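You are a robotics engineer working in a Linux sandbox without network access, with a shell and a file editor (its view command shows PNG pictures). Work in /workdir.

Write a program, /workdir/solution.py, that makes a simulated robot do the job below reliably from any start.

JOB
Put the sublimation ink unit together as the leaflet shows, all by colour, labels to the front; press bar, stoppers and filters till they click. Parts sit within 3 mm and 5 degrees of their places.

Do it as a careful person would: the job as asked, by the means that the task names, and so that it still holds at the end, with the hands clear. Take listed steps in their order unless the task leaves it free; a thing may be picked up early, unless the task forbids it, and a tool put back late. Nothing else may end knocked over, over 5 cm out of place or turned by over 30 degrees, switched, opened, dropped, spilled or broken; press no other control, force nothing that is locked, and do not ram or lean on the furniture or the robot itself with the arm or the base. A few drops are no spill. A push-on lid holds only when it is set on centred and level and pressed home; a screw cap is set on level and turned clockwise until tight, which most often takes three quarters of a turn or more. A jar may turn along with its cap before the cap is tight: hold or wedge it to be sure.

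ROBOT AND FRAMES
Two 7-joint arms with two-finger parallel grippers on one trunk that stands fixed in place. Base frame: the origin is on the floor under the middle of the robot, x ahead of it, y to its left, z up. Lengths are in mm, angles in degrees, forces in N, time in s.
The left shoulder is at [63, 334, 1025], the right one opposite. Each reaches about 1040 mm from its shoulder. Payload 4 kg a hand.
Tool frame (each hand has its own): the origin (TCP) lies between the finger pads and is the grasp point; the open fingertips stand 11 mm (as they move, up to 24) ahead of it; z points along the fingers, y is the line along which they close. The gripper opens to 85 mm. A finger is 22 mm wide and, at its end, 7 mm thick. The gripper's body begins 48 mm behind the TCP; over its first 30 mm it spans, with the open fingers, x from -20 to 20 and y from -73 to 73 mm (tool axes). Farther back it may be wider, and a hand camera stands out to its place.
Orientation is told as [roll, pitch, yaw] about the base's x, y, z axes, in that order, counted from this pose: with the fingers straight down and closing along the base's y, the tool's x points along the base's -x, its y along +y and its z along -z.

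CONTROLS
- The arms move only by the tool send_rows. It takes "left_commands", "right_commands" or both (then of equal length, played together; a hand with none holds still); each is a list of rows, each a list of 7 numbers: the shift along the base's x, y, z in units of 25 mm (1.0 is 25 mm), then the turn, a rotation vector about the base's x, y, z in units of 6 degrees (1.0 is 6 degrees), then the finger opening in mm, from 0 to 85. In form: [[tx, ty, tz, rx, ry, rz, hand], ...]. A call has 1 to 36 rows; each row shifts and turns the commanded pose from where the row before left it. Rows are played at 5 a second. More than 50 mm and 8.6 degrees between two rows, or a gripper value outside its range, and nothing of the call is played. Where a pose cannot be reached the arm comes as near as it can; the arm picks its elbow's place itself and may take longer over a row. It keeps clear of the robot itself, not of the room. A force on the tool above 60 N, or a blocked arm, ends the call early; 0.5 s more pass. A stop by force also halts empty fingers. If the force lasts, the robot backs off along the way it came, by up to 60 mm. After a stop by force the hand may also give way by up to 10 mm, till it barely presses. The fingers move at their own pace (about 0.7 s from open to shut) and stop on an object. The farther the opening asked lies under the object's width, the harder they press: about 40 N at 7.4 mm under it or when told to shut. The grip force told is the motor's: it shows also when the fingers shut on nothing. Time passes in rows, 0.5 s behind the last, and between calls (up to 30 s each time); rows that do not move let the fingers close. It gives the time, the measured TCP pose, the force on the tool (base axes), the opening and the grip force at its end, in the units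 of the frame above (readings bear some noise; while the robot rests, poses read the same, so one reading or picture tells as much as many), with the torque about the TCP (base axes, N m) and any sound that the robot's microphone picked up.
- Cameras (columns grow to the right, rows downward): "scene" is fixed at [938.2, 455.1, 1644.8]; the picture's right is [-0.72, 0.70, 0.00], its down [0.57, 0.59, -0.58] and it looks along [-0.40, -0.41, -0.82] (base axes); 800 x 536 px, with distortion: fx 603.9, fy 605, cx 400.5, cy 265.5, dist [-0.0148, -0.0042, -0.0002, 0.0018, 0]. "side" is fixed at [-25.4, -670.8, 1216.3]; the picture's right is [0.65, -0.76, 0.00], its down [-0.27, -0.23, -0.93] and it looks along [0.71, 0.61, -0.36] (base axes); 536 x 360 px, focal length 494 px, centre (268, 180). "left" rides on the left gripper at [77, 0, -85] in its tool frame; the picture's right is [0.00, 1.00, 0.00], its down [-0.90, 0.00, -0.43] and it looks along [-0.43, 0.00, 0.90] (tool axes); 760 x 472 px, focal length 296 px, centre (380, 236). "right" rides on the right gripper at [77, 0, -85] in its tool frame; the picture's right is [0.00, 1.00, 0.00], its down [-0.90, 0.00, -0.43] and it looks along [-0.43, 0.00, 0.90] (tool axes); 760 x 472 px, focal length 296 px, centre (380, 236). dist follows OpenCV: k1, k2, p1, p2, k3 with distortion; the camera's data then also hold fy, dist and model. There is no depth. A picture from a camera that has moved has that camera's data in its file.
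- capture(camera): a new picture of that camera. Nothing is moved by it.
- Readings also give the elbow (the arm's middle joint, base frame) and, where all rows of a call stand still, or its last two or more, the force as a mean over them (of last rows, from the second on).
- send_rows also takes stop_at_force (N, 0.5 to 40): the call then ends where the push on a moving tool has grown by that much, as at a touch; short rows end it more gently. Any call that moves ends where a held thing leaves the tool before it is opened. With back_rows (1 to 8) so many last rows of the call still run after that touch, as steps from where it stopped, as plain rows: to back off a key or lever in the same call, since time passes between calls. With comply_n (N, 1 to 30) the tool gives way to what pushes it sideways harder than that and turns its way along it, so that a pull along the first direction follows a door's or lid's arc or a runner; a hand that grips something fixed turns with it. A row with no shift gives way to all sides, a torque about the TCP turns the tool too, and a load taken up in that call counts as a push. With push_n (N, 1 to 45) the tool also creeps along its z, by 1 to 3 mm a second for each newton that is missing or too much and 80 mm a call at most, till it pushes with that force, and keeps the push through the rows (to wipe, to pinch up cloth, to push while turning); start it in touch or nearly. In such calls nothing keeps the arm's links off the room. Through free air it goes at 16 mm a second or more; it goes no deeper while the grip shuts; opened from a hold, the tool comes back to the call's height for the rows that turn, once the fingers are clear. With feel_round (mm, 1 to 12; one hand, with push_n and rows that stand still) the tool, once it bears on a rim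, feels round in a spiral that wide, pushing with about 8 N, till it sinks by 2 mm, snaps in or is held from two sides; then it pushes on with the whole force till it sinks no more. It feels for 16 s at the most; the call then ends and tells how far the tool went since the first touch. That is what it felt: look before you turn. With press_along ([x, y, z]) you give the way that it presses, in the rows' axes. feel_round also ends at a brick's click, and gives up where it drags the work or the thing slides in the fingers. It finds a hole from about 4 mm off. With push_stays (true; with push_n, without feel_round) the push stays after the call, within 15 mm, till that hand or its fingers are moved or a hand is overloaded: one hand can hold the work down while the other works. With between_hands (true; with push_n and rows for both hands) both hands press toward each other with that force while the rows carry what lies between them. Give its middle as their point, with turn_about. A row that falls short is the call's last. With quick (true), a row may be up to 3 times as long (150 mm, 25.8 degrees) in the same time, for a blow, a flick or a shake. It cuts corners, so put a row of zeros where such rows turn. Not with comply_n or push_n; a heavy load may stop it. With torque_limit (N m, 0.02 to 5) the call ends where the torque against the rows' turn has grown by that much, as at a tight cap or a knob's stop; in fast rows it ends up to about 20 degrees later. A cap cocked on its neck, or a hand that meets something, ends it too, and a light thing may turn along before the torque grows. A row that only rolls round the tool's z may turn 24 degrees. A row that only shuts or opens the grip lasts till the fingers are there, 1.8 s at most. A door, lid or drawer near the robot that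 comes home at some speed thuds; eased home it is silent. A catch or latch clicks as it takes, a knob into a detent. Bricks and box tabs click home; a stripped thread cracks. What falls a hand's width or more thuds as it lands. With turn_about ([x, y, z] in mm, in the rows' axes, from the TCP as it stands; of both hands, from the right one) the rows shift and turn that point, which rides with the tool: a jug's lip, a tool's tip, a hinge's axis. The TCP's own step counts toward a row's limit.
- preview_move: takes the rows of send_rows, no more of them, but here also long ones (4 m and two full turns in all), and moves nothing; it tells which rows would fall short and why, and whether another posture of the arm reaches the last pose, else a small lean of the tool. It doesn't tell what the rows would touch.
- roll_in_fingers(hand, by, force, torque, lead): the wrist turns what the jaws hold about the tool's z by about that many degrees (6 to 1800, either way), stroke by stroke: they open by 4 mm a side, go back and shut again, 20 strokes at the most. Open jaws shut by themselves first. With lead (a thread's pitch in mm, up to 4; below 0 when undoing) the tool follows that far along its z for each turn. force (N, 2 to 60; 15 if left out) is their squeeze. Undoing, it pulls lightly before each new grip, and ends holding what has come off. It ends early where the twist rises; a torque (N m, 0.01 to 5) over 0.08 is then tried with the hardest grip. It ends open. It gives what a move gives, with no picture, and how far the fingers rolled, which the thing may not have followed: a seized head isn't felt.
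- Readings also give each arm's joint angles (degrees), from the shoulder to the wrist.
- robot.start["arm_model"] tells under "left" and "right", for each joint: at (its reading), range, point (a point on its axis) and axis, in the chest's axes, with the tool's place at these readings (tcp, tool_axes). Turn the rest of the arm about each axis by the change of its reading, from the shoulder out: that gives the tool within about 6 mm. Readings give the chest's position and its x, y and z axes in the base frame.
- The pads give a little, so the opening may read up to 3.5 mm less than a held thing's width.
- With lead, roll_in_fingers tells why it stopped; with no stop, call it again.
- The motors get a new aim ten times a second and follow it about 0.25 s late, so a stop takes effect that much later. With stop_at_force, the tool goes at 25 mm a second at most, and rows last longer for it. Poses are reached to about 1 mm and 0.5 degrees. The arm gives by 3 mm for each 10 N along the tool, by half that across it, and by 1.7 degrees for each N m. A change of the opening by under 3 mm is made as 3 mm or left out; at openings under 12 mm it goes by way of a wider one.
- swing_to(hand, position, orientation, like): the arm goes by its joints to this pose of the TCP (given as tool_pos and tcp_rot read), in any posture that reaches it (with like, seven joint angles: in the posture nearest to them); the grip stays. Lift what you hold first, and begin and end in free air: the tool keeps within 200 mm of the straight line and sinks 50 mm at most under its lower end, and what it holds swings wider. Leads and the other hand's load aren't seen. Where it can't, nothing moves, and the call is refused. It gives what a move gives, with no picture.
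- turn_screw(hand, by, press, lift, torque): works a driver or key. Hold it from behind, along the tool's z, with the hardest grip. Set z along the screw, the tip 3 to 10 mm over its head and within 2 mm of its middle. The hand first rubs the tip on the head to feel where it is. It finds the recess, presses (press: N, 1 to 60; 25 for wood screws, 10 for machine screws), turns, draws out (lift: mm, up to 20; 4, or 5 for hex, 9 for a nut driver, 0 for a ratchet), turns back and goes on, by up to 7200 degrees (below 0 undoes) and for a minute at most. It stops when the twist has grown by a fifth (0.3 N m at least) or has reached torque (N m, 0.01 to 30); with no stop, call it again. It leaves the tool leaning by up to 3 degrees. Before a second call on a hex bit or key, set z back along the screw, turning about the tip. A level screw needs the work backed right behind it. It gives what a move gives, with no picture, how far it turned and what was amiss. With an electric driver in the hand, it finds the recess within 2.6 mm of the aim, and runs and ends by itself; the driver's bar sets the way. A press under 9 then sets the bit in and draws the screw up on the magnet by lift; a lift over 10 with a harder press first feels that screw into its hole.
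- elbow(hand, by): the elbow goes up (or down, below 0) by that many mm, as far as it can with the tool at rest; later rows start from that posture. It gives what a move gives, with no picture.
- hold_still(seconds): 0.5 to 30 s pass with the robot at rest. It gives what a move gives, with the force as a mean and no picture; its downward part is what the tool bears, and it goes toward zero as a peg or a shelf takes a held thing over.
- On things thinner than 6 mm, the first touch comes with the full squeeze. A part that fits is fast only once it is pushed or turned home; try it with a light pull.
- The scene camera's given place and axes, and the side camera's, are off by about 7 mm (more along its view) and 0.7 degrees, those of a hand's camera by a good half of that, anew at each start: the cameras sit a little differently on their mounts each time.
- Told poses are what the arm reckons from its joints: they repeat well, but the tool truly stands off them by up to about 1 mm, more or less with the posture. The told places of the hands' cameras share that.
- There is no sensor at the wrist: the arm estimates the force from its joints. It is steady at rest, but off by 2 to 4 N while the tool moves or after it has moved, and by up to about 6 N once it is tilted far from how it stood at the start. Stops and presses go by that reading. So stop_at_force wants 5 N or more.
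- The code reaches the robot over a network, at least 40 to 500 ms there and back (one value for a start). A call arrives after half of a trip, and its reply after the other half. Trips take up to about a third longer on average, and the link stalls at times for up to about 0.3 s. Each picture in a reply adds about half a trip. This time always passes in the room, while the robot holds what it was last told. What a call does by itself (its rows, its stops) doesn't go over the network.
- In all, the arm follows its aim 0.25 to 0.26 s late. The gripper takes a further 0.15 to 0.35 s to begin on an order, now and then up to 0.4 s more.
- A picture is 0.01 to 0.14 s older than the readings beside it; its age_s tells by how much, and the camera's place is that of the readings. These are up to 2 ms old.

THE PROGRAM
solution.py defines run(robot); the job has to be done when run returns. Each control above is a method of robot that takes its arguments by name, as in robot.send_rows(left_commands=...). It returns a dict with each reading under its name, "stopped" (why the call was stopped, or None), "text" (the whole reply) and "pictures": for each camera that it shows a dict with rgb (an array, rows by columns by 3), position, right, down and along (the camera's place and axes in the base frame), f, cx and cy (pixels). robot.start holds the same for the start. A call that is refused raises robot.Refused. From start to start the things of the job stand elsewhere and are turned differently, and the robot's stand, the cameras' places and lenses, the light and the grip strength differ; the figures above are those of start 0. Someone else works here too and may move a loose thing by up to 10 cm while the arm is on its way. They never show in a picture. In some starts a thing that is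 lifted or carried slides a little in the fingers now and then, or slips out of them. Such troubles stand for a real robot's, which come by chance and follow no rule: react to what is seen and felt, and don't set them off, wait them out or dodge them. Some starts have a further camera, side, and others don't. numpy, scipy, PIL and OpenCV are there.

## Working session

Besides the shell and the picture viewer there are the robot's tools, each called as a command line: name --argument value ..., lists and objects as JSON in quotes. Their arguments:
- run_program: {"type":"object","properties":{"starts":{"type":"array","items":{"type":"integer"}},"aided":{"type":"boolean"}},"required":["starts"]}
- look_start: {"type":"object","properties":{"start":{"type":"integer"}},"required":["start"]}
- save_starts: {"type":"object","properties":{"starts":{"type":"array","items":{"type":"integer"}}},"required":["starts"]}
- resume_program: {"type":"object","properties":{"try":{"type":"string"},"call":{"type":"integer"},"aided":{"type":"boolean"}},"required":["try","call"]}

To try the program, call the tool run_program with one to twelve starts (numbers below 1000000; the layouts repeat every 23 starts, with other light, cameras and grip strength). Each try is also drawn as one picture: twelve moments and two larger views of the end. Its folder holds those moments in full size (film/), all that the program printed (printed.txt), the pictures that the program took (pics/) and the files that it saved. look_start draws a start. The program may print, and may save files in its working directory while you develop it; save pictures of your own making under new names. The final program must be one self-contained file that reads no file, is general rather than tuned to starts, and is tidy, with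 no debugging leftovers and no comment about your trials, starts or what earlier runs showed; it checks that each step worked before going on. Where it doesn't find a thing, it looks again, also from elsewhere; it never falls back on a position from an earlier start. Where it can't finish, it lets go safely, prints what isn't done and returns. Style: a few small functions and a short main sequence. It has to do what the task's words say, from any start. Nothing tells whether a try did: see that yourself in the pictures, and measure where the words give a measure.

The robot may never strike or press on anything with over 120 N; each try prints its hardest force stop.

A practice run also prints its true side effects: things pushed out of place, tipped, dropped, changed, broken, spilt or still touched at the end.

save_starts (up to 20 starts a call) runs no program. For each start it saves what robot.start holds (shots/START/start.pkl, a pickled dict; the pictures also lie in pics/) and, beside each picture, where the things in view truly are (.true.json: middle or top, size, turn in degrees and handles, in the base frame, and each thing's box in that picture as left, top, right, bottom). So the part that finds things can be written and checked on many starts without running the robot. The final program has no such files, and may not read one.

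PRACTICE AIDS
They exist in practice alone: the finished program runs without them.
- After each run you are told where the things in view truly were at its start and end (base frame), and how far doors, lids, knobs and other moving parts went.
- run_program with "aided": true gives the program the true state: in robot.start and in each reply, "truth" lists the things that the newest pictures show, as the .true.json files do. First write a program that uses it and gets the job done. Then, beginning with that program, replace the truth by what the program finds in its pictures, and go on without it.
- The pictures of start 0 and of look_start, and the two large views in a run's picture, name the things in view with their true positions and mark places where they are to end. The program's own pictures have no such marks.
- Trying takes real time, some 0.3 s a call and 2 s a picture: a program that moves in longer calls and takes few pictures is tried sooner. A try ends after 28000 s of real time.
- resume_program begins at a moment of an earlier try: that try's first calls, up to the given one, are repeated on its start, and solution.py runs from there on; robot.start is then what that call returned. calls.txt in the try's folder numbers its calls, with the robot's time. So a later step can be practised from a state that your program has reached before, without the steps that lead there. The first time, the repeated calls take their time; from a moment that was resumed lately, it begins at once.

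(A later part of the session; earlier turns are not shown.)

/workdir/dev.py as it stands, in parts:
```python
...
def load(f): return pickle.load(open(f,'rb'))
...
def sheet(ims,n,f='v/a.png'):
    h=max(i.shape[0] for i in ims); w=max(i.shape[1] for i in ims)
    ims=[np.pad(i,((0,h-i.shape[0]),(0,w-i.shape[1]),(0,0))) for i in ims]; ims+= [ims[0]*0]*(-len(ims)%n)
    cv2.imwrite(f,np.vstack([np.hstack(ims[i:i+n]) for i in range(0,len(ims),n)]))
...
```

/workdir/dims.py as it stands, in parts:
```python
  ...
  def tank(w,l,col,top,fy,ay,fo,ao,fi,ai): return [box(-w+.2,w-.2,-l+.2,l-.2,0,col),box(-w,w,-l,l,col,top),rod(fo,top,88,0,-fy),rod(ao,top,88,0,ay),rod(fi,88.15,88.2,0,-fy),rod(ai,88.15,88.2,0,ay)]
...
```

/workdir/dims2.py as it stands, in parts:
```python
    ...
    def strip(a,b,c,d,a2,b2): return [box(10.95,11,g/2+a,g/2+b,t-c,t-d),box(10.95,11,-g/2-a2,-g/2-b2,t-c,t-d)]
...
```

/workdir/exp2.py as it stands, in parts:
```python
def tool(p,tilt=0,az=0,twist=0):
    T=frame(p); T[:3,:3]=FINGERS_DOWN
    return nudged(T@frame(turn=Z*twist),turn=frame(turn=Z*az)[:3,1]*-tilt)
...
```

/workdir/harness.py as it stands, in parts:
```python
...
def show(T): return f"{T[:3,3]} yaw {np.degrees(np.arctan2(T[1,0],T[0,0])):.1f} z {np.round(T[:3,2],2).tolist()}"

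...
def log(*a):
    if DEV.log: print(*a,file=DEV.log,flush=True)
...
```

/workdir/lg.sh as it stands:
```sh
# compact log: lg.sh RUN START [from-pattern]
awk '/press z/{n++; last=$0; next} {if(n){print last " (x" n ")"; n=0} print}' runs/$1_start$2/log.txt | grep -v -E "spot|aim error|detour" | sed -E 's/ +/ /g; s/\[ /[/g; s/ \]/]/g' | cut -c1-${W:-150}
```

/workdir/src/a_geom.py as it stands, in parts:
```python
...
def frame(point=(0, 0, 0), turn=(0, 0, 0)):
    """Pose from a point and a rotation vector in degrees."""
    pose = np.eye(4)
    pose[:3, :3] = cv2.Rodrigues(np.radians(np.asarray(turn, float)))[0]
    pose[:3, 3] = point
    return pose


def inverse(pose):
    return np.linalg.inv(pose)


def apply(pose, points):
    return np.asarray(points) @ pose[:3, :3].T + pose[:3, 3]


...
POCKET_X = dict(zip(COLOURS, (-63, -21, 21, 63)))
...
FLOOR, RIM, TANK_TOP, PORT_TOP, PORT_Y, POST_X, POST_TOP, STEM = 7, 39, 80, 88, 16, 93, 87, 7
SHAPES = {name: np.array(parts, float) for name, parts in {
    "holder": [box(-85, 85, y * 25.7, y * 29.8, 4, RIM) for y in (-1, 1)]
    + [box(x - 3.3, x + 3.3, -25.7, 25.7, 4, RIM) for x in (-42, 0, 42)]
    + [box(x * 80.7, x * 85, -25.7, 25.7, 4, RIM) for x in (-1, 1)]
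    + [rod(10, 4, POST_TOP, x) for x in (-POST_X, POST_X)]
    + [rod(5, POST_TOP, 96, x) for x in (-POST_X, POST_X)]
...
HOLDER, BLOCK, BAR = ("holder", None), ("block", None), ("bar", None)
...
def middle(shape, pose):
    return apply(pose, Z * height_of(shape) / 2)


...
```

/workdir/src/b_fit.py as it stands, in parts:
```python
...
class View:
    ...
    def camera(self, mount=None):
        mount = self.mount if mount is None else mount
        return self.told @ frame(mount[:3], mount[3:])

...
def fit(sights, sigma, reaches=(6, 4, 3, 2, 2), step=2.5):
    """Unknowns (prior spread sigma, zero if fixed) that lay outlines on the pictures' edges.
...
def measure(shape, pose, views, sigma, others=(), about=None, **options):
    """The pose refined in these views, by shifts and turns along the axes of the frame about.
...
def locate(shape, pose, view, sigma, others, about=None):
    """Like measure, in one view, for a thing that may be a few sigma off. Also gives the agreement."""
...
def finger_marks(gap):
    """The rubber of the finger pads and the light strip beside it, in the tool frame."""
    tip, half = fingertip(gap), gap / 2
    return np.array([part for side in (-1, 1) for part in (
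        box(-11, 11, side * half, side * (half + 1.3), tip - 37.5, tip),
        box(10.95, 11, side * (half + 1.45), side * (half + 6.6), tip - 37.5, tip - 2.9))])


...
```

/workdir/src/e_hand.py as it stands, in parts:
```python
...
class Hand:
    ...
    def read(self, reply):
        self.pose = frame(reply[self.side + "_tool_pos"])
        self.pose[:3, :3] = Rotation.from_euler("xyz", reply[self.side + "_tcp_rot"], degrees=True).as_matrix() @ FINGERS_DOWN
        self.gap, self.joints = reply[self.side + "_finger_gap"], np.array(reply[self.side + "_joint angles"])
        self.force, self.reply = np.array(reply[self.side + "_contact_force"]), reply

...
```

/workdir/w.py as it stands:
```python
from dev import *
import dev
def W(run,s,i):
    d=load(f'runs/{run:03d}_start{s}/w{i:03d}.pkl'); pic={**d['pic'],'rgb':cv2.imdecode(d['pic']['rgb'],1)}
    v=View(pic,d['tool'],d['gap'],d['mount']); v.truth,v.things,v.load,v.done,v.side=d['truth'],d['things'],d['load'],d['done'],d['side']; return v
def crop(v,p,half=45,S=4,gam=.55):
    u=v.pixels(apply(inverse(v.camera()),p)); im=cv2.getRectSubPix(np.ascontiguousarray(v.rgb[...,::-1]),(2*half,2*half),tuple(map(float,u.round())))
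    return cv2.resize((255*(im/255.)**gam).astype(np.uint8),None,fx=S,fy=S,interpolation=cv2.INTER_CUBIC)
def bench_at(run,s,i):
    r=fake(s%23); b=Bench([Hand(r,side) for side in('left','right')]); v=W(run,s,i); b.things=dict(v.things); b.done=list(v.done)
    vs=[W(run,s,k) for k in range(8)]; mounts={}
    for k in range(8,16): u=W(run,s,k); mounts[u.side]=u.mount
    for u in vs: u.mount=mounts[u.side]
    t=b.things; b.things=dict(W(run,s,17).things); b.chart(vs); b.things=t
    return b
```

View /workdir/v/a.png

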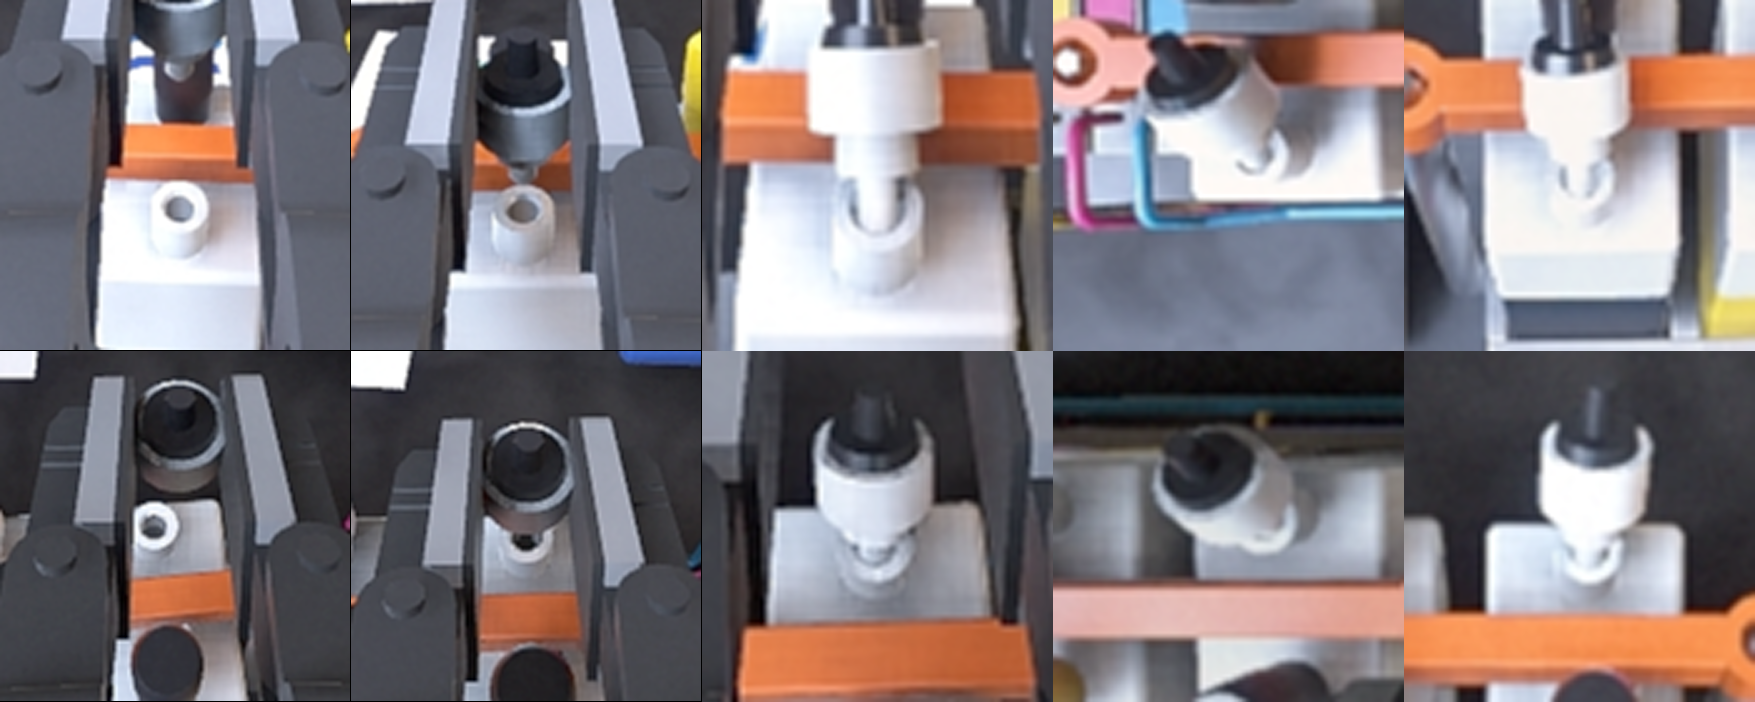

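```bash
cd /workdir && cat > st1.py <<'E'
import re,glob,sys,numpy as np
rows=[]
for f in sorted(sum([glob.glob(f'runs/{r}_*/log.txt') for r in sys.argv[1:]],[])):
    s=f.split('/')[1].replace('_start','/'); cur=None
    for l in open(f):
        m=re.match(r'(.*) plan (\w+) cost [\d.]+ (\d+) \d+ lean (\d+) tilt \d+>(\d+) (final|\[)',l)
        if m: cur=dict(s=s,name=m[1],side=m[2],lean=int(m[4]),sunk=[],felt=None,press=[],push=None,tr='',he=None,te=None) if m[6]=='final' and 'tank' not in m[1] else None; rows+=[cur]*bool(cur); continue
        if not cur: continue
        if m:=re.search(r' hold .*?err \[(.*?)\]',l): cur['he']=np.array(m[1].split(),float)
        if (m:=re.search(r' sighting (holder|\w+ tank).*?err \[(.*?)\]',l)) and not cur['sunk']: cur['te']=np.array(m[2].split(),float)
        if m:=re.search(r'sunk to ([-\d.]+)',l): cur['sunk'].append(float(m[1]))
        if m:=re.search(r'felt to ([-\d.]+)',l): cur['felt']=float(m[1])
        if 'push' in l and 'tilt' in l: cur['push']=[]
        if m:=re.search(r'press z ([-\d.]+) aim ([-\d.]+) \[(.*?)\] (.*)',l): (cur['press'] if cur['push'] is None else cur['push']).append((float(m[1]),float(m[3].split()[2]),m[4]!='None'))
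        if 'TROUBLE' in l and not cur['tr']: cur['tr']=l.strip()[-22:]
def P(p): return '-' if not p else 'n%d z%.1f F%.0f %s'%(len(p),p[-1][0],max(x[1] for x in p),'CLICK' if p[-1][2] else 'no')
for r in sorted(rows,key=lambda r:(r['name'].split()[-1],r['lean'])):
    if r['sunk']: print(r['s'],r['name'][:3]+' '+r['name'].split()[-1][:3],r['lean'],'miss',np.round(r['te']-r['he'],1).tolist() if r['te'] is not None and r['he'] is not None else '','sunk',r['sunk'][-1],'felt %.1f'%r['felt'] if r['felt'] is not None else '',P(r['press']),'| push '+P(r['push']) if r['push'] is not None else '',r['tr'])
E
python3 st1.py 018 020 | tr -d ','
```

```text
020/116 bar bar 0 miss [-1.4 -1.7 -1.1] sunk 2.3  n7 z-1.6 F20 CLICK  
020/127 bar bar 65 miss [-0.8 -0.1 0.1] sunk 1.4  n9 z-1.9 F26 CLICK  
020/133 bar bar 65 miss [-0.9 -1.5 -1.1] sunk 2.0  n8 z-1.6 F25 CLICK  
020/118 bar bar 80 miss [0.7 -0.3 0.4] sunk 0.8  n9 z-2.1 F24 CLICK  
020/123 bar bar 90 miss [-3.5 -0.8 -0.5] sunk 8.5 felt 0.4 n10 z-2.3 F24 CLICK  
020/131 bar bar 90 miss [0.0 -1.2 -0.8] sunk 3.0  n8 z-2.8 F28 CLICK  
020/123 mag fil 0 miss [1.3 0.5 0.2] sunk 1.4  n5 z-1.6 F15 CLICK  
020/131 mag fil 0 miss [-1.4 -0.2 -0.3] sunk 1.6  n4 z-0.9 F14 CLICK  
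020/133 cya fil 0 miss [0.3 -0.6 1.1] sunk 1.1  n5 z-1.9 F16 CLICK  
020/116 mag fil 20 miss [0.9 1.2 -1.1] sunk 7.9 felt 1.7 -  
020/123 yel fil 20 miss [0.3 -0.9 1.5] sunk 0.1  n6 z-1.6 F17 CLICK  
020/127 mag fil 20 miss [3.6 -0.4 2.5] sunk 5.0 felt -2.4 -  
020/127 yel fil 20 miss [-0.7 0.5 0.0] sunk 0.4  n5 z-1.5 F15 CLICK  
020/127 bla fil 20 miss [0.3 -0.5 1.6] sunk 0.1  n6 z-1.2 F17 CLICK  
020/131 yel fil 20 miss [0.6 0.8 0.5] sunk 1.3  n5 z-1.3 F16 CLICK  
020/133 mag fil 20 miss [0.1 -0.1 -1.1] sunk 2.5  n5 z-1.6 F18 CLICK  
020/131 cya fil 27 miss [-0.1 -0.7 -1.1] sunk 2.1  n4 z-1.3 F14 CLICK  
020/133 yel fil 27 miss [-0.3 0.1 -1.6] sunk 3.6  n4 z-1.5 F14 CLICK  
020/123 cya fil 65 miss [-1.9 0.1 2.4] sunk -0.6  n7 z-1.9 F15 CLICK  
020/127 cya fil 65 miss [-1.5 -1.2 2.1] sunk -0.4  n7 z-2.1 F14 CLICK  
020/131 bla fil 65 miss [-1.0 -0.1 2.1] sunk -0.7  n6 z-1.8 F14 CLICK  
020/133 bla fil 65 miss [-2.6 1.0 3.8] sunk 3.1  n8 z-8.6 F16 no  it is not in its place
020/123 bla fil 80 miss [-1.2 0.4 1.8] sunk -0.4  n5 z-1.9 F14 CLICK  
020/118 mag fil 90 miss [-1.8 -0.3 1.4] sunk 0.4  n6 z-1.9 F14 CLICK  
020/118 yel fil 90 miss [-3.4 0.1 2.6] sunk 4.9  n3 z-6.9 F11 CLICK  
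020/118 cya fil 90 miss [-3.8 0.0 1.7] sunk 5.0 felt -0.8 n6 z-1.9 F15 CLICK  
020/118 bla fil 90 miss [-3.2 0.1 2.4] sunk 4.7  n10 z-8.1 F18 no  it is not in its place
020/116 mag sto 0 miss [0.0 0.2 0.0] sunk 2.1  n6 z-1.5 F19 CLICK  
020/127 cya sto 0 miss [0.1 0.1 0.8] sunk 2.1  n6 z-3.7 F19 CLICK  
020/131 mag sto 0 miss [-4.9 1.0 5.7] sunk 2.0  n7 z-7.9 F17 no | push n8 z-1.3 F24 CLICK 
020/131 bla sto 0 miss [1.1 0.0 0.4] sunk 1.2  n7 z-2.9 F20 CLICK  
020/116 yel sto 27 miss [-0.2 1.5 -1.1] sunk 3.6  n7 z-2.0 F21 CLICK  
020/118 mag sto 27 miss [0.3 -1.4 -1.9] sunk 3.7  n8 z-2.2 F20 CLICK  
020/123 mag sto 27 miss [0.4 -0.5 -1.6] sunk 3.4  n7 z-1.2 F22 CLICK  
020/123 yel sto 65 miss [-0.9 -0.8 0.8] sunk 0.7  n6 z-2.9 F18 CLICK  
020/127 bla sto 65 miss [-1.5 -0.3 2.8] sunk -0.3  n13 z-1.4 F37 no | push n8 z-1.6 F21 CLICK 
020/118 yel sto 80 miss [0.3 1.1 1.2] sunk 0.7  n12 z-4.0 F29 CLICK  
020/118 bla sto 80 miss [-0.9 -0.4 -0.5] sunk 1.8  n8 z-4.5 F19 CLICK  
020/123 bla sto 80 miss [0.7 -0.4 0.6] sunk 1.1  n6 z-2.7 F20 CLICK  
020/116 cya sto 90 miss [-2.9 1.6 -1.4] sunk 3.2  n7 z-2.1 F23 CLICK  
020/116 bla sto 90 miss [0.3 0.4 -0.8] sunk 1.9  n7 z-2.5 F24 CLICK  
020/118 cya sto 90 miss [-2.8 0.4 1.5] sunk 1.1  n9 z-3.8 F18 CLICK  
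020/123 cya sto 90 miss [-1.9 -1.2 1.9] sunk -0.1  n7 z-4.9 F21 CLICK  
020/127 mag sto 90 miss [-1.7 0.5 1.1] sunk 1.0  n8 z-2.9 F16 CLICK  
020/127 yel sto 90 miss [-1.2 1.0 0.8] sunk 0.4  n7 z-3.1 F16 CLICK  
020/131 yel sto 90 miss [-2.3 -1.0 1.9] sunk -0.4  n6 z-2.1 F17 CLICK  
020/131 cya sto 90 miss [2.6 -1.0 0.6] sunk 5.8 felt -0.1 n9 z-2.2 F27 CLICK  
020/133 mag sto 90 miss [0.1 0.0 -0.8] sunk 3.0  n8 z-5.7 F20 CLICK  
020/133 yel sto 90 miss [0.9 0.4 -0.1] sunk 1.4  n8 z-4.9 F21 no | push n8 z-1.7 F26 CLICK 
020/133 cya sto 90 miss [-2.5 2.2 3.2] sunk 4.4  n7 z-8.0 F17 no | push n8 z-1.3 F25 CLICK 
020/133 bla sto 90 miss [-1.1 -2.2 1.6] sunk 1.3  n7 z-3.8 F23 CLICK  
```

```bash
cd /workdir && export OMP_NUM_THREADS=1 OPENBLAS_NUM_THREADS=1 && cat > k34.py <<'E'
# line-up views of plugs: errors along/across the ray, image only
from w import *
import re,os
out=[]
for run,s in [(20,116),(20,118),(20,123),(20,127),(20,131),(20,133)]:
    L=open(f'runs/{run:03d}_start{s}/log.txt').read()
    for m in re.finditer(r'w(\d+) hold (\w+) (stopper|filter).*\n\s+w\d+ sighting \w+ tank.*\n\s+w(\d+) hold .*\n\s+w\d+ sighting \w+ tank.*\n\s+sunk',L):
        out.append((run,s,int(m[1]),(m[3],m[2])))
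pickle.dump(out,open('v/lineups.pkl','wb'))
def cen(n,p): return middle(SHAPES[n[0]],p)
for run,s,i,n in out:
    vs=[W(run,s,i),W(run,s,i+1)]; v=vs[1]; tk=('tank',n[1]); tt=v.truth[tk]; tilt=np.degrees(np.arccos(-v.tool[2,2]))
    cam=v.camera(); ray=apply(tt,[0,0,88])-cam[:3,3]; ray/=np.linalg.norm(ray); side=v.tool[:3,1]; up=np.cross(side,ray); up/=np.linalg.norm(up); B=np.array([ray,up,side])
    others=lambda v:[(SHAPES[k[0]],p) for k,p in v.things.items() if k not in(tk,n)]
    hold=v.load[1]; port=[0,16 if n[0]=='filter' else -16,88]
    e=lambda p:B@(apply(p,port)-apply(tt,port))
    free=[e(measure(SHAPES['tank'],tt,[u],(6,6,6,0,0,2),others(u)+[(SHAPES[n[0]],u.tool@hold)],reaches=(5,4,3,2,2),step=1.5)) for u in vs]
    both=e(measure(SHAPES['tank'],tt,vs,(6,6,6,0,0,2),others(v)+[(SHAPES[n[0]],u.tool@hold) for u in vs],reaches=(5,4,3,2,2),step=1.5))
    tc=cen(n,v.truth[n]); prior=B@(cen(n,v.tool@vs[0].load[1])-tc)
    hf=B@(cen(n,measure(SHAPES[n[0]],v.tool@hold,[v],(4,1,4,.5,2,.5),others(v),v.tool@frame(turn=Y*-38),reaches=(4,3,2,2),step=1))-tc)
    f=fit([(u,finger_marks(u.gap),lambda c,u=u:inverse(u.camera())@u.tool@frame(c),[]) for u in vs],[2,2,2],(2,2,2),step=1)
    r=lambda a:' '.join('%4.1f'%x for x in a)
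    print(s,n[0][:3],n[1][:3],'%2.0f'%tilt,'tank prior',r(e(vs[0].things[tk])),'| free',r(free[0][:2]),'|',r(free[1][:2]),'| both',r(both),'|| hold prior',r(prior),'| free',r(hf[:2]),'| fing',r(B@v.tool[:3,:3]@f)[:9])
E
python3 k34.py | sort -k4,4n
```

```text
116 sto mag  0 tank prior -0.1  0.2  0.5 | free  1.7  0.6 |  1.8  0.5 | both  2.0  0.6  0.7 || hold prior  1.0  0.3  0.3 | free  1.4  0.3 | fing  3.0 -0.9
131 fil mag  0 tank prior -0.2  0.5  0.7 | free  2.0  0.9 |  3.6  1.3 | both  1.9  1.1  0.4 || hold prior  1.7  0.0 -0.2 | free  2.9 -0.5 | fing  3.7 -0.8
133 fil cya  0 tank prior  2.0 -2.6 -1.5 | free  3.2  0.6 |  1.6 -0.1 | both  1.5  0.1  0.5 || hold prior  1.6  0.8  0.3 | free  3.9  0.3 | fing  4.2 -0.3
123 fil mag  1 tank prior -4.4  5.3 -0.7 | free -0.1  0.8 |  0.3  0.9 | both  0.4  0.9 -0.4 || hold prior  0.0 -1.0 -0.1 | free  5.0  0.2 | fing  4.1 -0.2
131 sto mag  1 tank prior  0.1 -0.1 -0.1 | free  1.3 -0.3 |  1.6 -0.4 | both  1.7 -0.3 -0.1 || hold prior  1.8  0.7 -0.5 | free  0.4  0.2 | fing  3.6 -1.2
127 sto cya  2 tank prior -0.0  0.0  1.2 | free  0.1  0.9 |  1.0  1.0 | both  0.9  1.0 -0.4 || hold prior  2.3  2.0  0.2 | free  1.2  1.2 | fing  3.0 -0.5
131 sto bla  3 tank prior -0.4  1.0  1.0 | free  0.8  0.2 |  1.7  0.4 | both  1.4  0.3  0.5 || hold prior  0.9  0.2  0.7 | free  1.1 -0.3 | fing  4.0 -1.2
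123 fil yel 19 tank prior -0.8  1.6 -2.6 | free -3.3 -1.0 | -3.5 -0.7 | both  0.2 -0.2  0.3 || hold prior  0.7 -0.6 -0.4 | free  4.1 -0.3 | fing  4.3 -0.6
127 fil bla 19 tank prior  0.6 -1.5  0.2 | free  1.6  0.4 |  1.7  0.6 | both  2.1  0.5 -0.2 || hold prior  1.4 -1.9 -0.4 | free  3.9  0.7 | fing  2.0 -0.2
127 fil mag 19 tank prior  0.3 -0.7 -0.7 | free -3.8 -0.8 |  1.8  0.3 | both  0.5  0.4 -0.4 || hold prior  1.9 -1.7  1.0 | free  4.2 -1.2 | fing  0.4 -1.6
131 fil yel 19 tank prior  0.2  0.0  2.7 | free  1.6 -0.2 | -3.9 -0.9 | both  0.3 -0.5  0.1 || hold prior  0.4 -0.2  0.3 | free  3.4  0.2 | fing -1.9  0.1
127 fil yel 20 tank prior  0.1  0.3  1.9 | free  3.0  0.0 |  3.6 -0.8 | both -5.2 -1.1 -2.3 || hold prior -0.3  0.1 -0.5 | free  3.6 -0.2 | fing  4.4 -0.7
133 fil mag 20 tank prior  1.0 -1.0  0.9 | free  2.0  2.1 |  2.0  1.9 | both  1.3  1.8 -1.1 || hold prior -0.2 -0.2 -0.5 | free  1.1  0.7 | fing  3.6 -0.4
116 fil mag 21 tank prior -1.0  1.1 -0.5 | free  1.8  1.4 |  2.3  1.0 | both  1.7  1.1 -0.5 || hold prior -0.2  0.1 -1.1 | free  0.8  1.1 | fing  2.7 -1.0
123 sto mag 26 tank prior -1.6  1.1  0.9 | free  2.1 -0.9 |  3.6 -0.5 | both  2.7 -0.6  2.0 || hold prior  1.0  0.1  0.2 | free  1.7 -1.6 | fing -0.5  0.3
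131 fil cya 27 tank prior -1.2  0.5  3.2 | free  3.0  1.1 |  2.5  0.8 | both  2.6  0.9 -0.4 || hold prior  1.0 -2.2 -0.2 | free  2.3 -0.2 | fing  3.6 -0.9
133 fil yel 28 tank prior -3.0  2.4  1.1 | free  4.6  1.3 |  3.7  0.8 | both  4.5  1.0 -2.1 || hold prior  1.6  0.3 -0.7 | free  1.7 -0.0 | fing  2.9 -0.4
118 sto mag 30 tank prior -0.9  0.8 -1.5 | free  2.3  1.5 |  2.4  1.1 | both  0.8  1.0  0.6 || hold prior  0.5  0.7  0.8 | free  0.7 -0.4 | fing  2.4 -0.4
116 sto yel 31 tank prior -1.6  0.7  1.2 | free  0.8  2.2 |  1.9  1.4 | both -0.0  2.1  0.0 || hold prior -2.0  0.2 -0.2 | free -3.7  1.8 | fing -1.0  0.4
123 fil cya 66 tank prior -0.0 -0.0  0.3 | free -0.6  0.7 | -4.4 -0.3 | both  3.0  0.6  0.5 || hold prior  3.5 -0.5  0.7 | free  2.8  0.9 | fing  4.7  0.7
127 fil cya 66 tank prior -0.1 -0.4 -0.6 | free -1.7 -0.3 |  0.5 -0.4 | both  0.7 -0.4  1.3 || hold prior  2.6 -0.9 -0.2 | free  2.8  0.3 | fing  4.5  0.1
131 fil bla 66 tank prior  0.2  0.4 -3.2 | free  5.8 -1.7 | -1.2  1.1 | both -6.7  1.6 -0.2 || hold prior  0.1  1.1 -0.2 | free  3.5 -0.7 | fing  4.6 -0.3
133 fil bla 66 tank prior -1.0 -3.3  2.9 | free  0.5 -0.3 | -4.2 -0.6 | both -2.8 -0.6 -1.6 || hold prior  2.9  1.0 -0.9 | free  2.6  0.2 | fing  4.5  0.8
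127 sto bla 68 tank prior  0.3  0.5  2.1 | free -1.4 -0.0 |  1.0 -1.0 | both  1.7 -1.0  0.9 || hold prior  2.0 -2.2 -0.2 | free  6.8 -1.4 | fing  4.7 -0.8
123 sto yel 69 tank prior -1.0 -1.6 -0.9 | free  0.1 -1.2 | -0.0 -1.6 | both  0.6 -1.6  0.2 || hold prior -1.1  0.7  0.0 | free  4.2 -1.3 | fing  3.6 -1.2
118 sto bla 81 tank prior -2.4 -0.6 -0.1 | free -0.2  0.7 |  0.8  0.5 | both -0.1  0.4  0.1 || hold prior  2.2 -0.3 -0.0 | free -0.2  0.5 | fing  1.7 -0.3
123 fil bla 81 tank prior -1.2 -2.2 -0.6 | free -0.7 -1.7 | -2.2 -2.0 | both -0.2 -1.8 -0.6 || hold prior  0.0  0.7 -0.3 | free -0.1 -1.9 | fing  4.7 -0.2
123 sto bla 82 tank prior  1.8  2.2  2.0 | free  1.2 -1.2 | -0.2 -1.5 | both  0.1 -1.4  0.1 || hold prior -0.5 -0.1  0.1 | free  0.1 -0.9 | fing  3.5 -1.2
118 sto yel 83 tank prior -0.0 -0.2  1.6 | free -1.2 -1.4 |  0.6 -1.8 | both  0.8 -1.8  0.2 || hold prior -0.4  0.4 -0.0 | free  1.5 -1.7 | fing  4.0 -0.7
131 sto cya 86 tank prior  0.7  0.3  0.4 | free -0.2  0.2 |  1.1  0.9 | both  0.4  0.5  0.8 || hold prior -0.6  3.1 -0.7 | free  3.5 -0.8 | fing  2.6 -1.1
133 sto cya 88 tank prior -1.0 -0.9 -1.4 | free  7.3 -1.4 | -6.1  0.5 | both -0.8  0.5 -0.5 || hold prior  1.2 -2.4 -0.1 | free  1.7 -1.6 | fing  5.1  0.2
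118 fil mag 89 tank prior  0.5  0.5 -1.0 | free  2.1 -0.6 |  5.8 -0.1 | both -1.0 -0.6  0.0 || hold prior -0.2 -0.4 -0.3 | free  3.2 -0.6 | fing -1.0 -0.8
133 sto yel 89 tank prior  0.2  0.1  1.9 | free -1.1  0.8 | -1.2  1.5 | both  0.9  1.5  0.4 || hold prior -1.2  2.0  1.2 | free  0.6  0.5 | fing  0.8 -0.3
116 sto cya 90 tank prior -0.6 -0.2 -0.8 | free -1.8  0.9 | -2.6  0.9 | both -2.2  0.8  1.1 || hold prior  1.2 -0.6  0.1 | free  0.2  0.9 | fing  2.2 -0.8
118 fil bla 90 tank prior  0.5  0.4 -0.2 | free -0.1 -0.7 | -3.2  0.7 | both  3.2 -1.4  0.7 || hold prior  1.1 -0.0  0.5 | free  1.6 -1.2 | fing -1.8 -1.0
118 fil cya 90 tank prior -1.9 -1.6 -0.1 | free  1.6 -1.7 |  4.1 -0.2 | both -3.0 -0.8  0.5 || hold prior  1.0  1.1  0.5 | free  3.8 -0.1 | fing  5.7 -0.4
118 fil yel 90 tank prior -1.1 -1.0 -2.0 | free  0.6 -1.5 | -7.6  0.9 | both -0.5 -1.3  0.1 || hold prior  0.5  0.2 -0.2 | free  2.2 -1.5 | fing  4.0 -1.0
133 sto bla 90 tank prior -0.1 -0.1 -0.9 | free  2.0 -0.9 | -8.4  0.7 | both  5.0 -1.7  0.4 || hold prior -1.1  0.7  0.5 | free  0.9 -2.7 | fing  4.5 -0.5
133 sto mag 90 tank prior -0.8 -0.4  0.5 | free  1.6  1.3 | -2.7  1.5 | both  2.0  1.4  0.5 || hold prior  1.0  3.5  0.3 | free -0.6  0.5 | fing  1.5 -0.8
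123 sto cya 91 tank prior -0.3 -0.3 -0.4 | free  0.0  0.8 | -2.3 -0.3 | both  7.3 -1.2 -0.6 || hold prior  0.6  0.1 -0.5 | free  4.9 -1.8 | fing  5.2 -0.4
127 sto yel 91 tank prior  0.2  0.2  1.1 | free -1.1 -0.4 | -3.0 -0.8 | both -1.4 -0.5  1.0 || hold prior -0.0  0.2  0.8 | free  2.9 -0.5 | fing -0.8 -0.9
116 sto bla 92 tank prior -0.5 -0.4  1.6 | free -3.8 -0.8 | -3.2  0.7 | both -0.8  0.5  0.1 || hold prior -2.6  0.0 -0.3 | free -2.1 -0.9 | fing  2.2  0.0
127 sto mag 92 tank prior  0.4  0.4  1.0 | free -0.0 -0.7 | -1.3 -0.7 | both -0.1 -0.8  0.1 || hold prior  0.5  0.3  0.5 | free  4.3 -0.2 | fing  1.2 -0.6
131 sto yel 92 tank prior  0.6  0.5  0.4 | free  7.4 -1.8 | -0.9 -0.7 | both 11.0 -2.1 -0.4 || hold prior  1.1  1.5  0.4 | free  6.9 -1.2 | fing  2.0 -0.5
118 sto cya 93 tank prior -1.0 -0.9 -1.0 | free -0.5 -1.2 | -3.7 -0.8 | both -4.4 -0.8 -0.6 || hold prior  1.5 -0.8  0.0 | free  2.2  0.2 | fing  4.6  0.5
```

```bash
cd /workdir && export OMP_NUM_THREADS=1 OPENBLAS_NUM_THREADS=1 && cat > k35.py <<'E'
from w import *
out=load('v/lineups.pkl')+[(20,123,int(i),n) for i,n in []]
def cen(n,p): return middle(SHAPES[n[0]],p)
def rayframe(v,p):
    ray=p-v.camera()[:3,3]; ray/=np.linalg.norm(ray); side=v.tool[:3,1]; up=np.cross(side,ray); up/=np.linalg.norm(up)
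    A=frame(p); A[:3,:3]=np.c_[up,np.cross(ray,up),ray]; return A
def moved(shape,pose):
    s=shape.copy(); s[:,1:4]=apply(pose,s[:,1:4]); return s
R=collections.defaultdict(list); part=int(sys.argv[1])
for run,s,i,n in out[part::2]:
    vs=[W(run,s,i),W(run,s,i+1)]; tk=('tank',n[1]); tilt=np.degrees(np.arccos(-vs[1].tool[2,2]))
    port=np.array([0,16 if n[0]=='filter' else -16,88.]); H=vs[0].things[HOLDER]; seat=H@frame([POCKET_X[n[1]],0,FLOOR])
    oth=lambda v,*w:[(SHAPES[k[0]],p) for k,p in v.things.items() if k not in w]
    v=vs[1]
    for hs in (.7,.25):
        hold=vs[0].load[1]
        for u in vs:
            p,sc=locate(SHAPES[n[0]],u.tool@hold,u,(1.8,1,hs,.5,2,.5),oth(u,n),u.tool@frame(turn=Y*-38)); hold=inverse(u.tool)@p
        R['hold',hs].append((tilt,*(cen(n,p)-cen(n,v.truth[n])),sc))
    L=[(SHAPES[n[0]],v.tool@hold)]; tt=apply(v.truth[tk],port)
    def rec(k,p,sc): R[k].append((tilt,*(apply(p,port)-tt),sc))
    rec('seat',seat,0)
    rec('A',*locate(SHAPES['tank'],v.things[tk],v,(2,2,1.2,0,0,2),oth(v,n,tk)+L))
    A=rayframe(v,apply(seat,port))
    for sr in (.15,.3): rec(('B',sr),*locate(SHAPES['tank'],seat,v,(1.5,1.5,sr,0,0,0),oth(v,n,tk)+L,A))
    parts=[k for k in v.done]
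    comp=np.vstack([SHAPES['holder']]+[moved(SHAPES[k[0]],frame([POCKET_X[k[1]],0,FLOOR]) if k[0]=='tank' else frame(Z*POST_TOP) if k==BAR else frame([POCKET_X[k[1]],16 if k[0]=='filter' else -16,88])) for k in parts])
    for sr in (.1,1):
        p,sc=locate(comp,H,v,(2,2,sr,0,0,0),oth(v,n,HOLDER,*parts)+L,A); q=p@frame([POCKET_X[n[1]],0,FLOOR]); rec(('C',sr),q,sc)
        rec(('D',sr),measure(SHAPES['tank'],q,[v],(.5,.5,0,0,0,0),oth(v,n,tk)+L,A,reaches=(3,2,2),step=1.5),sc)
pickle.dump(dict(R),open(f'v/R{part}.pkl','wb'))
E
(python3 k35.py 0 & python3 k35.py 1; wait); cat > k36.py <<'E'
import pickle,numpy as np
np.set_printoptions(precision=1,suppress=True,linewidth=200)
P=[pickle.load(open(f'v/R{p}.pkl','rb')) for p in (0,1)]; R={k:np.array(P[0][k]+P[1][k]) for k in P[0]}
for hk in [k for k in R if k[0]=='hold']:
  print(hk)
  for k in R:
    if k[0]=='hold': continue
    m=R[k][:,1:4]-R[hk][:,1:4]; s='  %-12s'%str(k)
    for sel in (R[k][:,0]<45,R[k][:,0]>45):
        h=np.hypot(*m[sel,:2].T); s+=' | mean %s sd %s lat rms %.1f max %.1f zmax %.1f score min %.2f'%(m[sel].mean(0),m[sel].std(0),np.sqrt((h**2).mean()),h.max(),abs(m[sel,2]).max(),R[k][sel,4].min())
    print(s)
E
python3 k36.py
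```

```text
('hold', 0.7)
  seat         | mean [-0.1 -0.1  1.1] sd [1.7 1.4 0.9] lat rms 2.2 max 4.7 zmax 2.6 score min 0.00 | mean [-0.9 -0.2  1.5] sd [1.8 1.2 1.1] lat rms 2.3 max 4.4 zmax 3.6 score min 0.00
  A            | mean [ 0.4 -0.  -0. ] sd [1.  0.9 1.4] lat rms 1.4 max 3.7 zmax 3.6 score min 0.49 | mean [-1.4  0.1  1.3] sd [1.4 0.8 1.3] lat rms 2.1 max 3.9 zmax 3.9 score min 0.42
  ('B', 0.15)  | mean [0.2 0.1 1.1] sd [1.4 0.8 0.9] lat rms 1.6 max 3.6 zmax 2.3 score min 0.42 | mean [-1.3  0.   0.8] sd [1.4 0.8 1.2] lat rms 2.1 max 4.5 zmax 2.9 score min 0.33
  ('B', 0.3)   | mean [0.2 0.1 1. ] sd [1.4 0.8 0.9] lat rms 1.6 max 3.6 zmax 2.3 score min 0.43 | mean [-1.2  0.1  0.8] sd [1.3 0.7 1.2] lat rms 2.0 max 3.8 zmax 2.8 score min 0.34
  ('C', 0.1)   | mean [-0.2  0.1  1.2] sd [1.1 1.  0.9] lat rms 1.5 max 2.8 zmax 2.7 score min 0.44 | mean [-0.9  0.2  1. ] sd [1.3 1.1 1.3] lat rms 2.0 max 4.1 zmax 3.3 score min 0.35
  ('D', 0.1)   | mean [-0.   0.1  1.1] sd [1.  0.9 1. ] lat rms 1.4 max 2.9 zmax 2.7 score min 0.44 | mean [-1.   0.1  0.9] sd [1.3 0.9 1.3] lat rms 1.9 max 4.1 zmax 3.1 score min 0.35
  ('C', 1)     | mean [-0.2  0.1  1. ] sd [0.9 1.  1. ] lat rms 1.4 max 2.8 zmax 2.8 score min 0.45 | mean [-0.7  0.2  0.7] sd [1.4 0.9 1.2] lat rms 1.8 max 3.5 zmax 3.6 score min 0.41
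  ('D', 1)     | mean [0.1 0.1 0.9] sd [0.9 0.9 1. ] lat rms 1.2 max 2.2 zmax 2.7 score min 0.45 | mean [-0.7  0.2  0.6] sd [1.3 0.9 1.2] lat rms 1.8 max 3.4 zmax 3.4 score min 0.41
('hold', 0.25)
  seat         | mean [-0.4 -0.   0.9] sd [1.9 1.4 1.3] lat rms 2.3 max 4.7 zmax 5.7 score min 0.00 | mean [-0.6 -0.2  1.3] sd [1.8 1.3 1. ] lat rms 2.3 max 4.4 zmax 3.4 score min 0.00
  A            | mean [ 0.1  0.1 -0.2] sd [1.6 1.  1.7] lat rms 1.8 max 5.5 zmax 4.9 score min 0.49 | mean [-1.1  0.1  1.1] sd [1.5 0.7 1.2] lat rms 2.0 max 4.2 zmax 3.9 score min 0.42
  ('B', 0.15)  | mean [-0.1  0.2  0.9] sd [1.7 0.8 1.4] lat rms 1.8 max 5.2 zmax 5.9 score min 0.42 | mean [-1.   0.   0.6] sd [1.5 0.8 1.1] lat rms 1.9 max 4.5 zmax 2.7 score min 0.33
  ('B', 0.3)   | mean [-0.1  0.2  0.8] sd [1.7 0.8 1.4] lat rms 1.8 max 5.2 zmax 5.8 score min 0.43 | mean [-0.9  0.1  0.6] sd [1.4 0.7 1.2] lat rms 1.8 max 3.3 zmax 2.8 score min 0.34
  ('C', 0.1)   | mean [-0.5  0.2  1. ] sd [1.5 1.  1.3] lat rms 1.9 max 6.0 zmax 6.0 score min 0.44 | mean [-0.6  0.2  0.8] sd [1.3 1.1 1.2] lat rms 1.9 max 4.1 zmax 3.3 score min 0.35
  ('D', 0.1)   | mean [-0.3  0.2  0.8] sd [1.4 0.9 1.3] lat rms 1.7 max 5.3 zmax 5.6 score min 0.44 | mean [-0.7  0.1  0.7] sd [1.3 0.9 1.2] lat rms 1.8 max 4.1 zmax 3.1 score min 0.35
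  ('C', 1)     | mean [-0.5  0.2  0.8] sd [1.5 1.1 1.2] lat rms 1.9 max 6.2 zmax 5.2 score min 0.45 | mean [-0.4  0.2  0.5] sd [1.4 0.9 1.1] lat rms 1.7 max 3.3 zmax 3.6 score min 0.41
  ('D', 1)     | mean [-0.3  0.2  0.6] sd [1.4 0.8 1.2] lat rms 1.6 max 5.5 zmax 4.8 score min 0.45 | mean [-0.5  0.2  0.4] sd [1.3 0.9 1.1] lat rms 1.6 max 3.4 zmax 3.5 score min 0.41
```

```bash
cd /workdir && ls x_*.py; grep -n -E "131[0-2]\.|130[5-9]\." runs/020_start118/calls.txt | cut -c1-200; grep -E "1309|130[0-8]\." runs/020_start118/moves.txt | cut -c1-140; grep -h "felt" runs/020_*/log.txt | cut -c1-260; cat > st2.py <<'E'
# lateral drift during presses
import re,glob,numpy as np
for f in sorted(glob.glob('runs/020_*/moves.txt')):
    L=[l for l in open(f)]; out=[]
    for i,l in enumerate(L):
        if "'heard'" in l and ('click' in l or 'snap' in l):
            g=lambda l,k:np.array(re.search(k+r' \[(.*?)\]',l)[1].split(),float)
            out.append('%.1f'%max(np.hypot(*g(x,'aim-p')[:2]) for x in L[i-2:i+1]))
    print(f[5:17],*out)
E
python3 st2.py
```

```text
x_black.py
759:759 1306.1 s swing_to
760:760 1307.5 s send_rows
761:761 1307.7 s capture
762:762 1309.3 s send_rows
763:763 1309.5 s capture
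764:764 1310.9 s send_rows
765:765 1312.3 s send_rows
w106 l t 1300.3 p [798.3   5.8 971.2] aim-p [0.1 0.3 0.2] F [ 2.6  0.5 -1.2] gap 16.3 ff 26.0 q [24, 44, 0, 79, -12, 3, -12] 
w106 l t 1303.2 p [802.5  38.8 952.5] aim-p [ 0.1 -0.2  0.9] F [ 3.7 -1.  -0.4] gap 16.3 ff 26.0 q [28, 49, 2, 93, -24, -35, -1] 
w106 l t 1306.1 p [751.7 119.2 972.9] aim-p [-0.6  0.1  0.8] F [ 5.6 -2.6 -2.2] gap 16.3 ff 26.2 q [30, 54, 0, 107, -34, -74, 10] 
w106 l t 1307.5 p [751.8 120.2 913.2] aim-p [-0.2  0.1  0.7] F [ 4.  -1.  -1.3] gap 16.3 ff 25.8 q [31, 62, 1, 105, -33, -79, 6] 
w107 l t 1309.3 p [750.8 120.4 886. ] aim-p [0.1 0.4 0.8] F [ 3.5 -0.6 -0.8] gap 16.3 ff 25.9 q [30, 66, 2, 104, -30, -82, 3] 
   felt to 0.8 [-0.6  0.2] stopped in row 2 (left hand): it sank and bears again, or is held from two sides; the commanded pose is now the measured one
   felt to 1.7 [-0.7  0.1] stopped in row 2 (left hand): it sank and bears again, or is held from two sides; the commanded pose is now the measured one
   felt to -0.8 [2.3 1.1] stopped in row 2 (right hand): it sank and bears again, or is held from two sides; the commanded pose is now the measured one
   felt to 0.4 [2.5 0.5] stopped in row 2 (right hand): it sank and bears again, or is held from two sides; the commanded pose is now the measured one
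   felt to -2.4 [-4.3  1.4] stopped in row 2 (right hand): it sank and bears again, or is held from two sides; the commanded pose is now the measured one
   felt to -0.1 [-3.   3.1] stopped in row 2 (right hand): it sank and bears again, or is held from two sides; the commanded pose is now the measured one
020_start116 0.7 1.2 0.3 2.2 1.2 0.0
020_start118 0.7 2.3 2.1 3.5 2.6 2.1 1.3 1.0
020_start123 0.7 1.8 1.7 1.6 0.8 0.9 1.3 2.2 1.4
020_start127 0.7 1.5 1.9 0.9 0.9 0.8 1.7 2.0 1.0
020_start131 1.2 0.6 2.4 1.0 0.8 1.5 1.1 0.6 1.6
020_start133 1.0 1.5 0.6 1.4 2.0 1.3 1.4 0.8
```

```bash
cd /workdir && W=130 sh lg.sh 020 116 | awk '/yellow filter plan/{p=1} p' | grep -v "inspect.*| 0\.[01][0-9] err" | head -32; grep -B3 -A1 -E "gap (8|9|[0-7])\.[0-9] " runs/020_start116/moves.txt | sed -E 's/ +/ /g; s/\[ /[/g; s/ q \[.*\]//' | awk '$4>1130' | cut -c1-120 | head -24
```

```text
yellow filter plan left cost 11.2 17 12 lean 27 tilt 63>27 [620.8 -145.1 767.5] t 1138
 w87 sighting yellow filter | 0.56 err [0. 0.2 0.1] 0.5 moved [0.8 -0.2 -0.4] 0.3
TROUBLE yellow filter it slipped out of the fingers
 w90 inspect yellow filter
 w96 inspect yellow filter
TROUBLE yellow filter the yellow filter was not found
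 w121 inspect yellow filter | 0.31 err [-1.3 -1. 0.5] 89.8 | 0.10 (5 101)
yellow filter plan left cost 35.6 17 6 lean 100 tilt 14>10 [587.5 143. 768.5] t 1499
 w122 sighting yellow filter | 0.50 err [-1. -0.8 -0.5] 89.7 moved [0.3 0.2 -1.] 0.0
yellow filter plan right cost 11.0 17 12 lean 27 tilt 63>27 [619.5 -18.9 767.5] t 1544
 w123 sighting yellow filter | 0.60 err [-1.7 0.9 0.3] 89.7 moved [-0.7 0.9 -0.2] 0.3
 w124 hold yellow filter | 0.52 err [-2.5 1.7 -1.1] 1.8 moved [-2. -0.8 -1.2] 0.8
 w124 sighting block | 0.94 err [-2. -0.4 -0.2] 0.3 moved [-0.2 -1.3 -0.2] 0.0
 w125 hold yellow filter | 0.48 err [-1.7 0.7 -1.1] 0.5 moved [0.2 -0.2 -0.2] 0.7
 w125 sighting block | 0.93 err [-1.9 -0.6 -0.4] 0.3 moved [0.1 -0.2 -0.4] 0.0
 sunk to -0.7 [0.7 1.3 -0.5]
yellow filter plan right cost 4.5 17 12 lean 20 tilt 20>20 final t 1608
 w126 sighting yellow filter | 0.69 err [-0.8 1. -0.7] 0.0 moved [0.8 0.4 -0.7] 0.0
TROUBLE yellow filter it slipped out of the fingers
 w129 inspect yellow filter | 0.33 err [-1.5 0.3 0.1] 106.0
TROUBLE yellow filter no way to take it to its place was found
 w148 inspect yellow filter | 0.32 err [-1.4 0.4 0.1] 106.5
TROUBLE yellow filter no way to take it to its place was found
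 w151 inspect yellow filter | 0.34 err [-1.4 0.4 0.1] 106.6
TROUBLE yellow filter no way to take it to its place was found
 w170 inspect yellow filter | 0.33 err [-1.4 0.3 0.1] 106.4
TROUBLE yellow filter no way to take it to its place was found
 w173 inspect yellow filter | 0.32 err [-1.6 0.3 0.1] 106.6
TROUBLE yellow filter no way to take it to its place was found
w88 l t 1178.4 p [514.6 -0.1 832.3] aim-p [1.1 0.2 -0.5] F [-0.6 1.6 0.9] gap 16.5 ff 24.2 
w88 l t 1180.5 p [515.8 -0.1 942.3] aim-p [-0.1 0.2 -0.5] F [0.3 0.8 2.3] gap 16.5 ff 24.9 
w88 l t 1183.8 p [751.4 69.4 930.4] aim-p [0.1 0.4 -0.1] F [-0.5 0.6 0.4] gap 16.5 ff 24.3 
w88 l t 1185.6 p [758.7 74.2 930.4] aim-p [0. 0. 0.] F [-0.2 0.1 0.7] gap 8.9 ff 0.1 {'stopped': 'stopped (left hand): t
w88 l t 1186.8 p [758.8 74.3 930.3] aim-p [-0.1 -0.1 0.1] F [-0.1 0.2 0.7] gap 8.9 ff 0.0 
w88 l t 1188.6 p [758.7 74.3 930.3] aim-p [0. -0.1 0.1] F [0. 0.2 0.7] gap 14.9 ff 0.1 
w127 r t 1629.0 p [619.7 -19.4 803.6] aim-p [0.5 -0.3 -0. ] F [-0.7 2.1 0. ] gap 28.4 ff 0.1 
w127 r t 1630.9 p [620.2 -19.7 803.5] aim-p [0. 0. 0.1] F [-1. 1.8 0. ] gap 16.5 ff 25.2 
w127 r t 1632.5 p [620.3 -19.6 854.1] aim-p [-0.1 -0.1 -0.5] F [-0.2 0.8 -2.9] gap 16.5 ff 25.3 
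w127 r t 1634.4 p [619.9 -19.7 954.7] aim-p [0. 0. 0.] F [-2.1 1.2 -0.6] gap 8.4 ff 0.0 {'stopped': 'stopped in row 5 (r
w127 r t 1635.5 p [620. -19.8 954.3] aim-p [-0.1 0.1 0.4] F [-2.4 1.8 -0.9] gap 8.4 ff 0.2 
w127 r t 1637.5 p [620. -19.8 954.3] aim-p [-0.1 0.1 0.4] F [-2. 1.7 -0.7] gap 14.3 ff 0.0 
```

```bash
cd /workdir && export OMP_NUM_THREADS=1 OPENBLAS_NUM_THREADS=1 && cat > k37.py <<'E'
from w import *
n=('filter','yellow'); ims=[]
for i in (127,128,129):
    v=W(20,116,i); ims.append(crop(v,middle(SHAPES['filter'],v.truth[n]),70,3.5,.7))
sheet(ims,3); v=W(20,116,130); print(show(v.things[n]),show(v.things[BLOCK]),show(v.things[HOLDER]))
E
python3 k37.py; W=130 sh lg.sh 020 123 | grep -B4 TROUBLE;  W=130 sh lg.sh 020 127 | grep -B3 TROUBLE;  W=130 sh lg.sh 020 131 | grep -B3 TROUBLE; W=130 sh lg.sh 020 133 | grep -B3 "TROUBLE magenta"
```

```text
[651.3   7.7 762.1] yaw -120.6 z [-0.45, -0.76, 0.47] [599.1 -83.6 760. ] yaw -89.3 z [0.0, 0.0, 1.0] [688.8  70.1 760. ] yaw -90.0 z [0.0, 0.0, 1.0]
 w75 hold black stopper | 0.33 err [0.1 0.2 -0.8] 1.1 moved [-1.1 -0.3 -1.4] 1.0
 w75 sighting black tank | 0.40 err [-1.9 -1.1 0.3] 1.2 moved [1.3 -0.9 0.3] 0.5
 w76 hold black stopper | 0.45 err [-0.8 0.5 -1.9] 2.1 moved [-0.7 0.7 -0.6] 1.1
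 w76 sighting black tank | 0.31 err [-2.1 -1.1 0.4] 1.3 moved [-0.1 -0. 0.4] 0.1
TROUBLE black stopper the black tank is not where it was
--
 w122 hold black filter | 0.51 err [-0.8 0.7 -1.8] 1.4 moved [-1.7 0.5 -1.7] 1.1
 w122 sighting black tank | 0.58 err [-2.6 0.7 2.6] 0.3 moved [-0.4 0.3 2.6] 1.2
 w123 hold black filter | 0.47 err [0.1 0.4 -2.5] 0.2 moved [-0. 0.1 -0.8] 1.0
 w123 sighting black tank | 0.22 err [-4.1 0.5 0.3] 1.8 moved [-1.6 -0.3 0.3] 2.2
TROUBLE black filter the black tank is not where it was
 w70 inspect black stopper | 0.43 err [-0.5 -0.6 0.] 2.1
black stopper plan left cost 8.2 14 12 lean 35 tilt 55>35 final t 715
 w71 sighting black stopper | 0.22 err [0. 2.3 -0.3] 0.4 moved [0.5 2.9 -0.3] 1.7
TROUBLE black stopper the black stopper is not where it was
 w109 hold black filter | 0.42 err [1.8 2.6 0.4] 2.1 moved [1.8 3.7 1.4] 1.3
 w109 sighting black tank | 0.58 err [2. 2.7 0.1] 0.6 moved [3.2 2. 0.1] 0.3
 w110 hold black filter | 0.17 err [1.9 2.1 0.1] 1.2 moved [0.5 -1.5 -0.1] 0.2
TROUBLE black filter it has shifted in the fingers
 w56 inspect magenta stopper | 0.57 err [0.1 0.8 0.] 0.2 | 0.26 (3 153) | 0.17 (5 21)
magenta stopper plan right cost 12.6 20 12 lean 90 tilt 20>0 [573. 107.8 767.] t 523
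 w57 sighting magenta stopper | 0.63 err [0.7 2.7 0.5] 0.2 moved [0.6 1.9 0.5] 0.0
TROUBLE magenta stopper the fingers did not close on it
```

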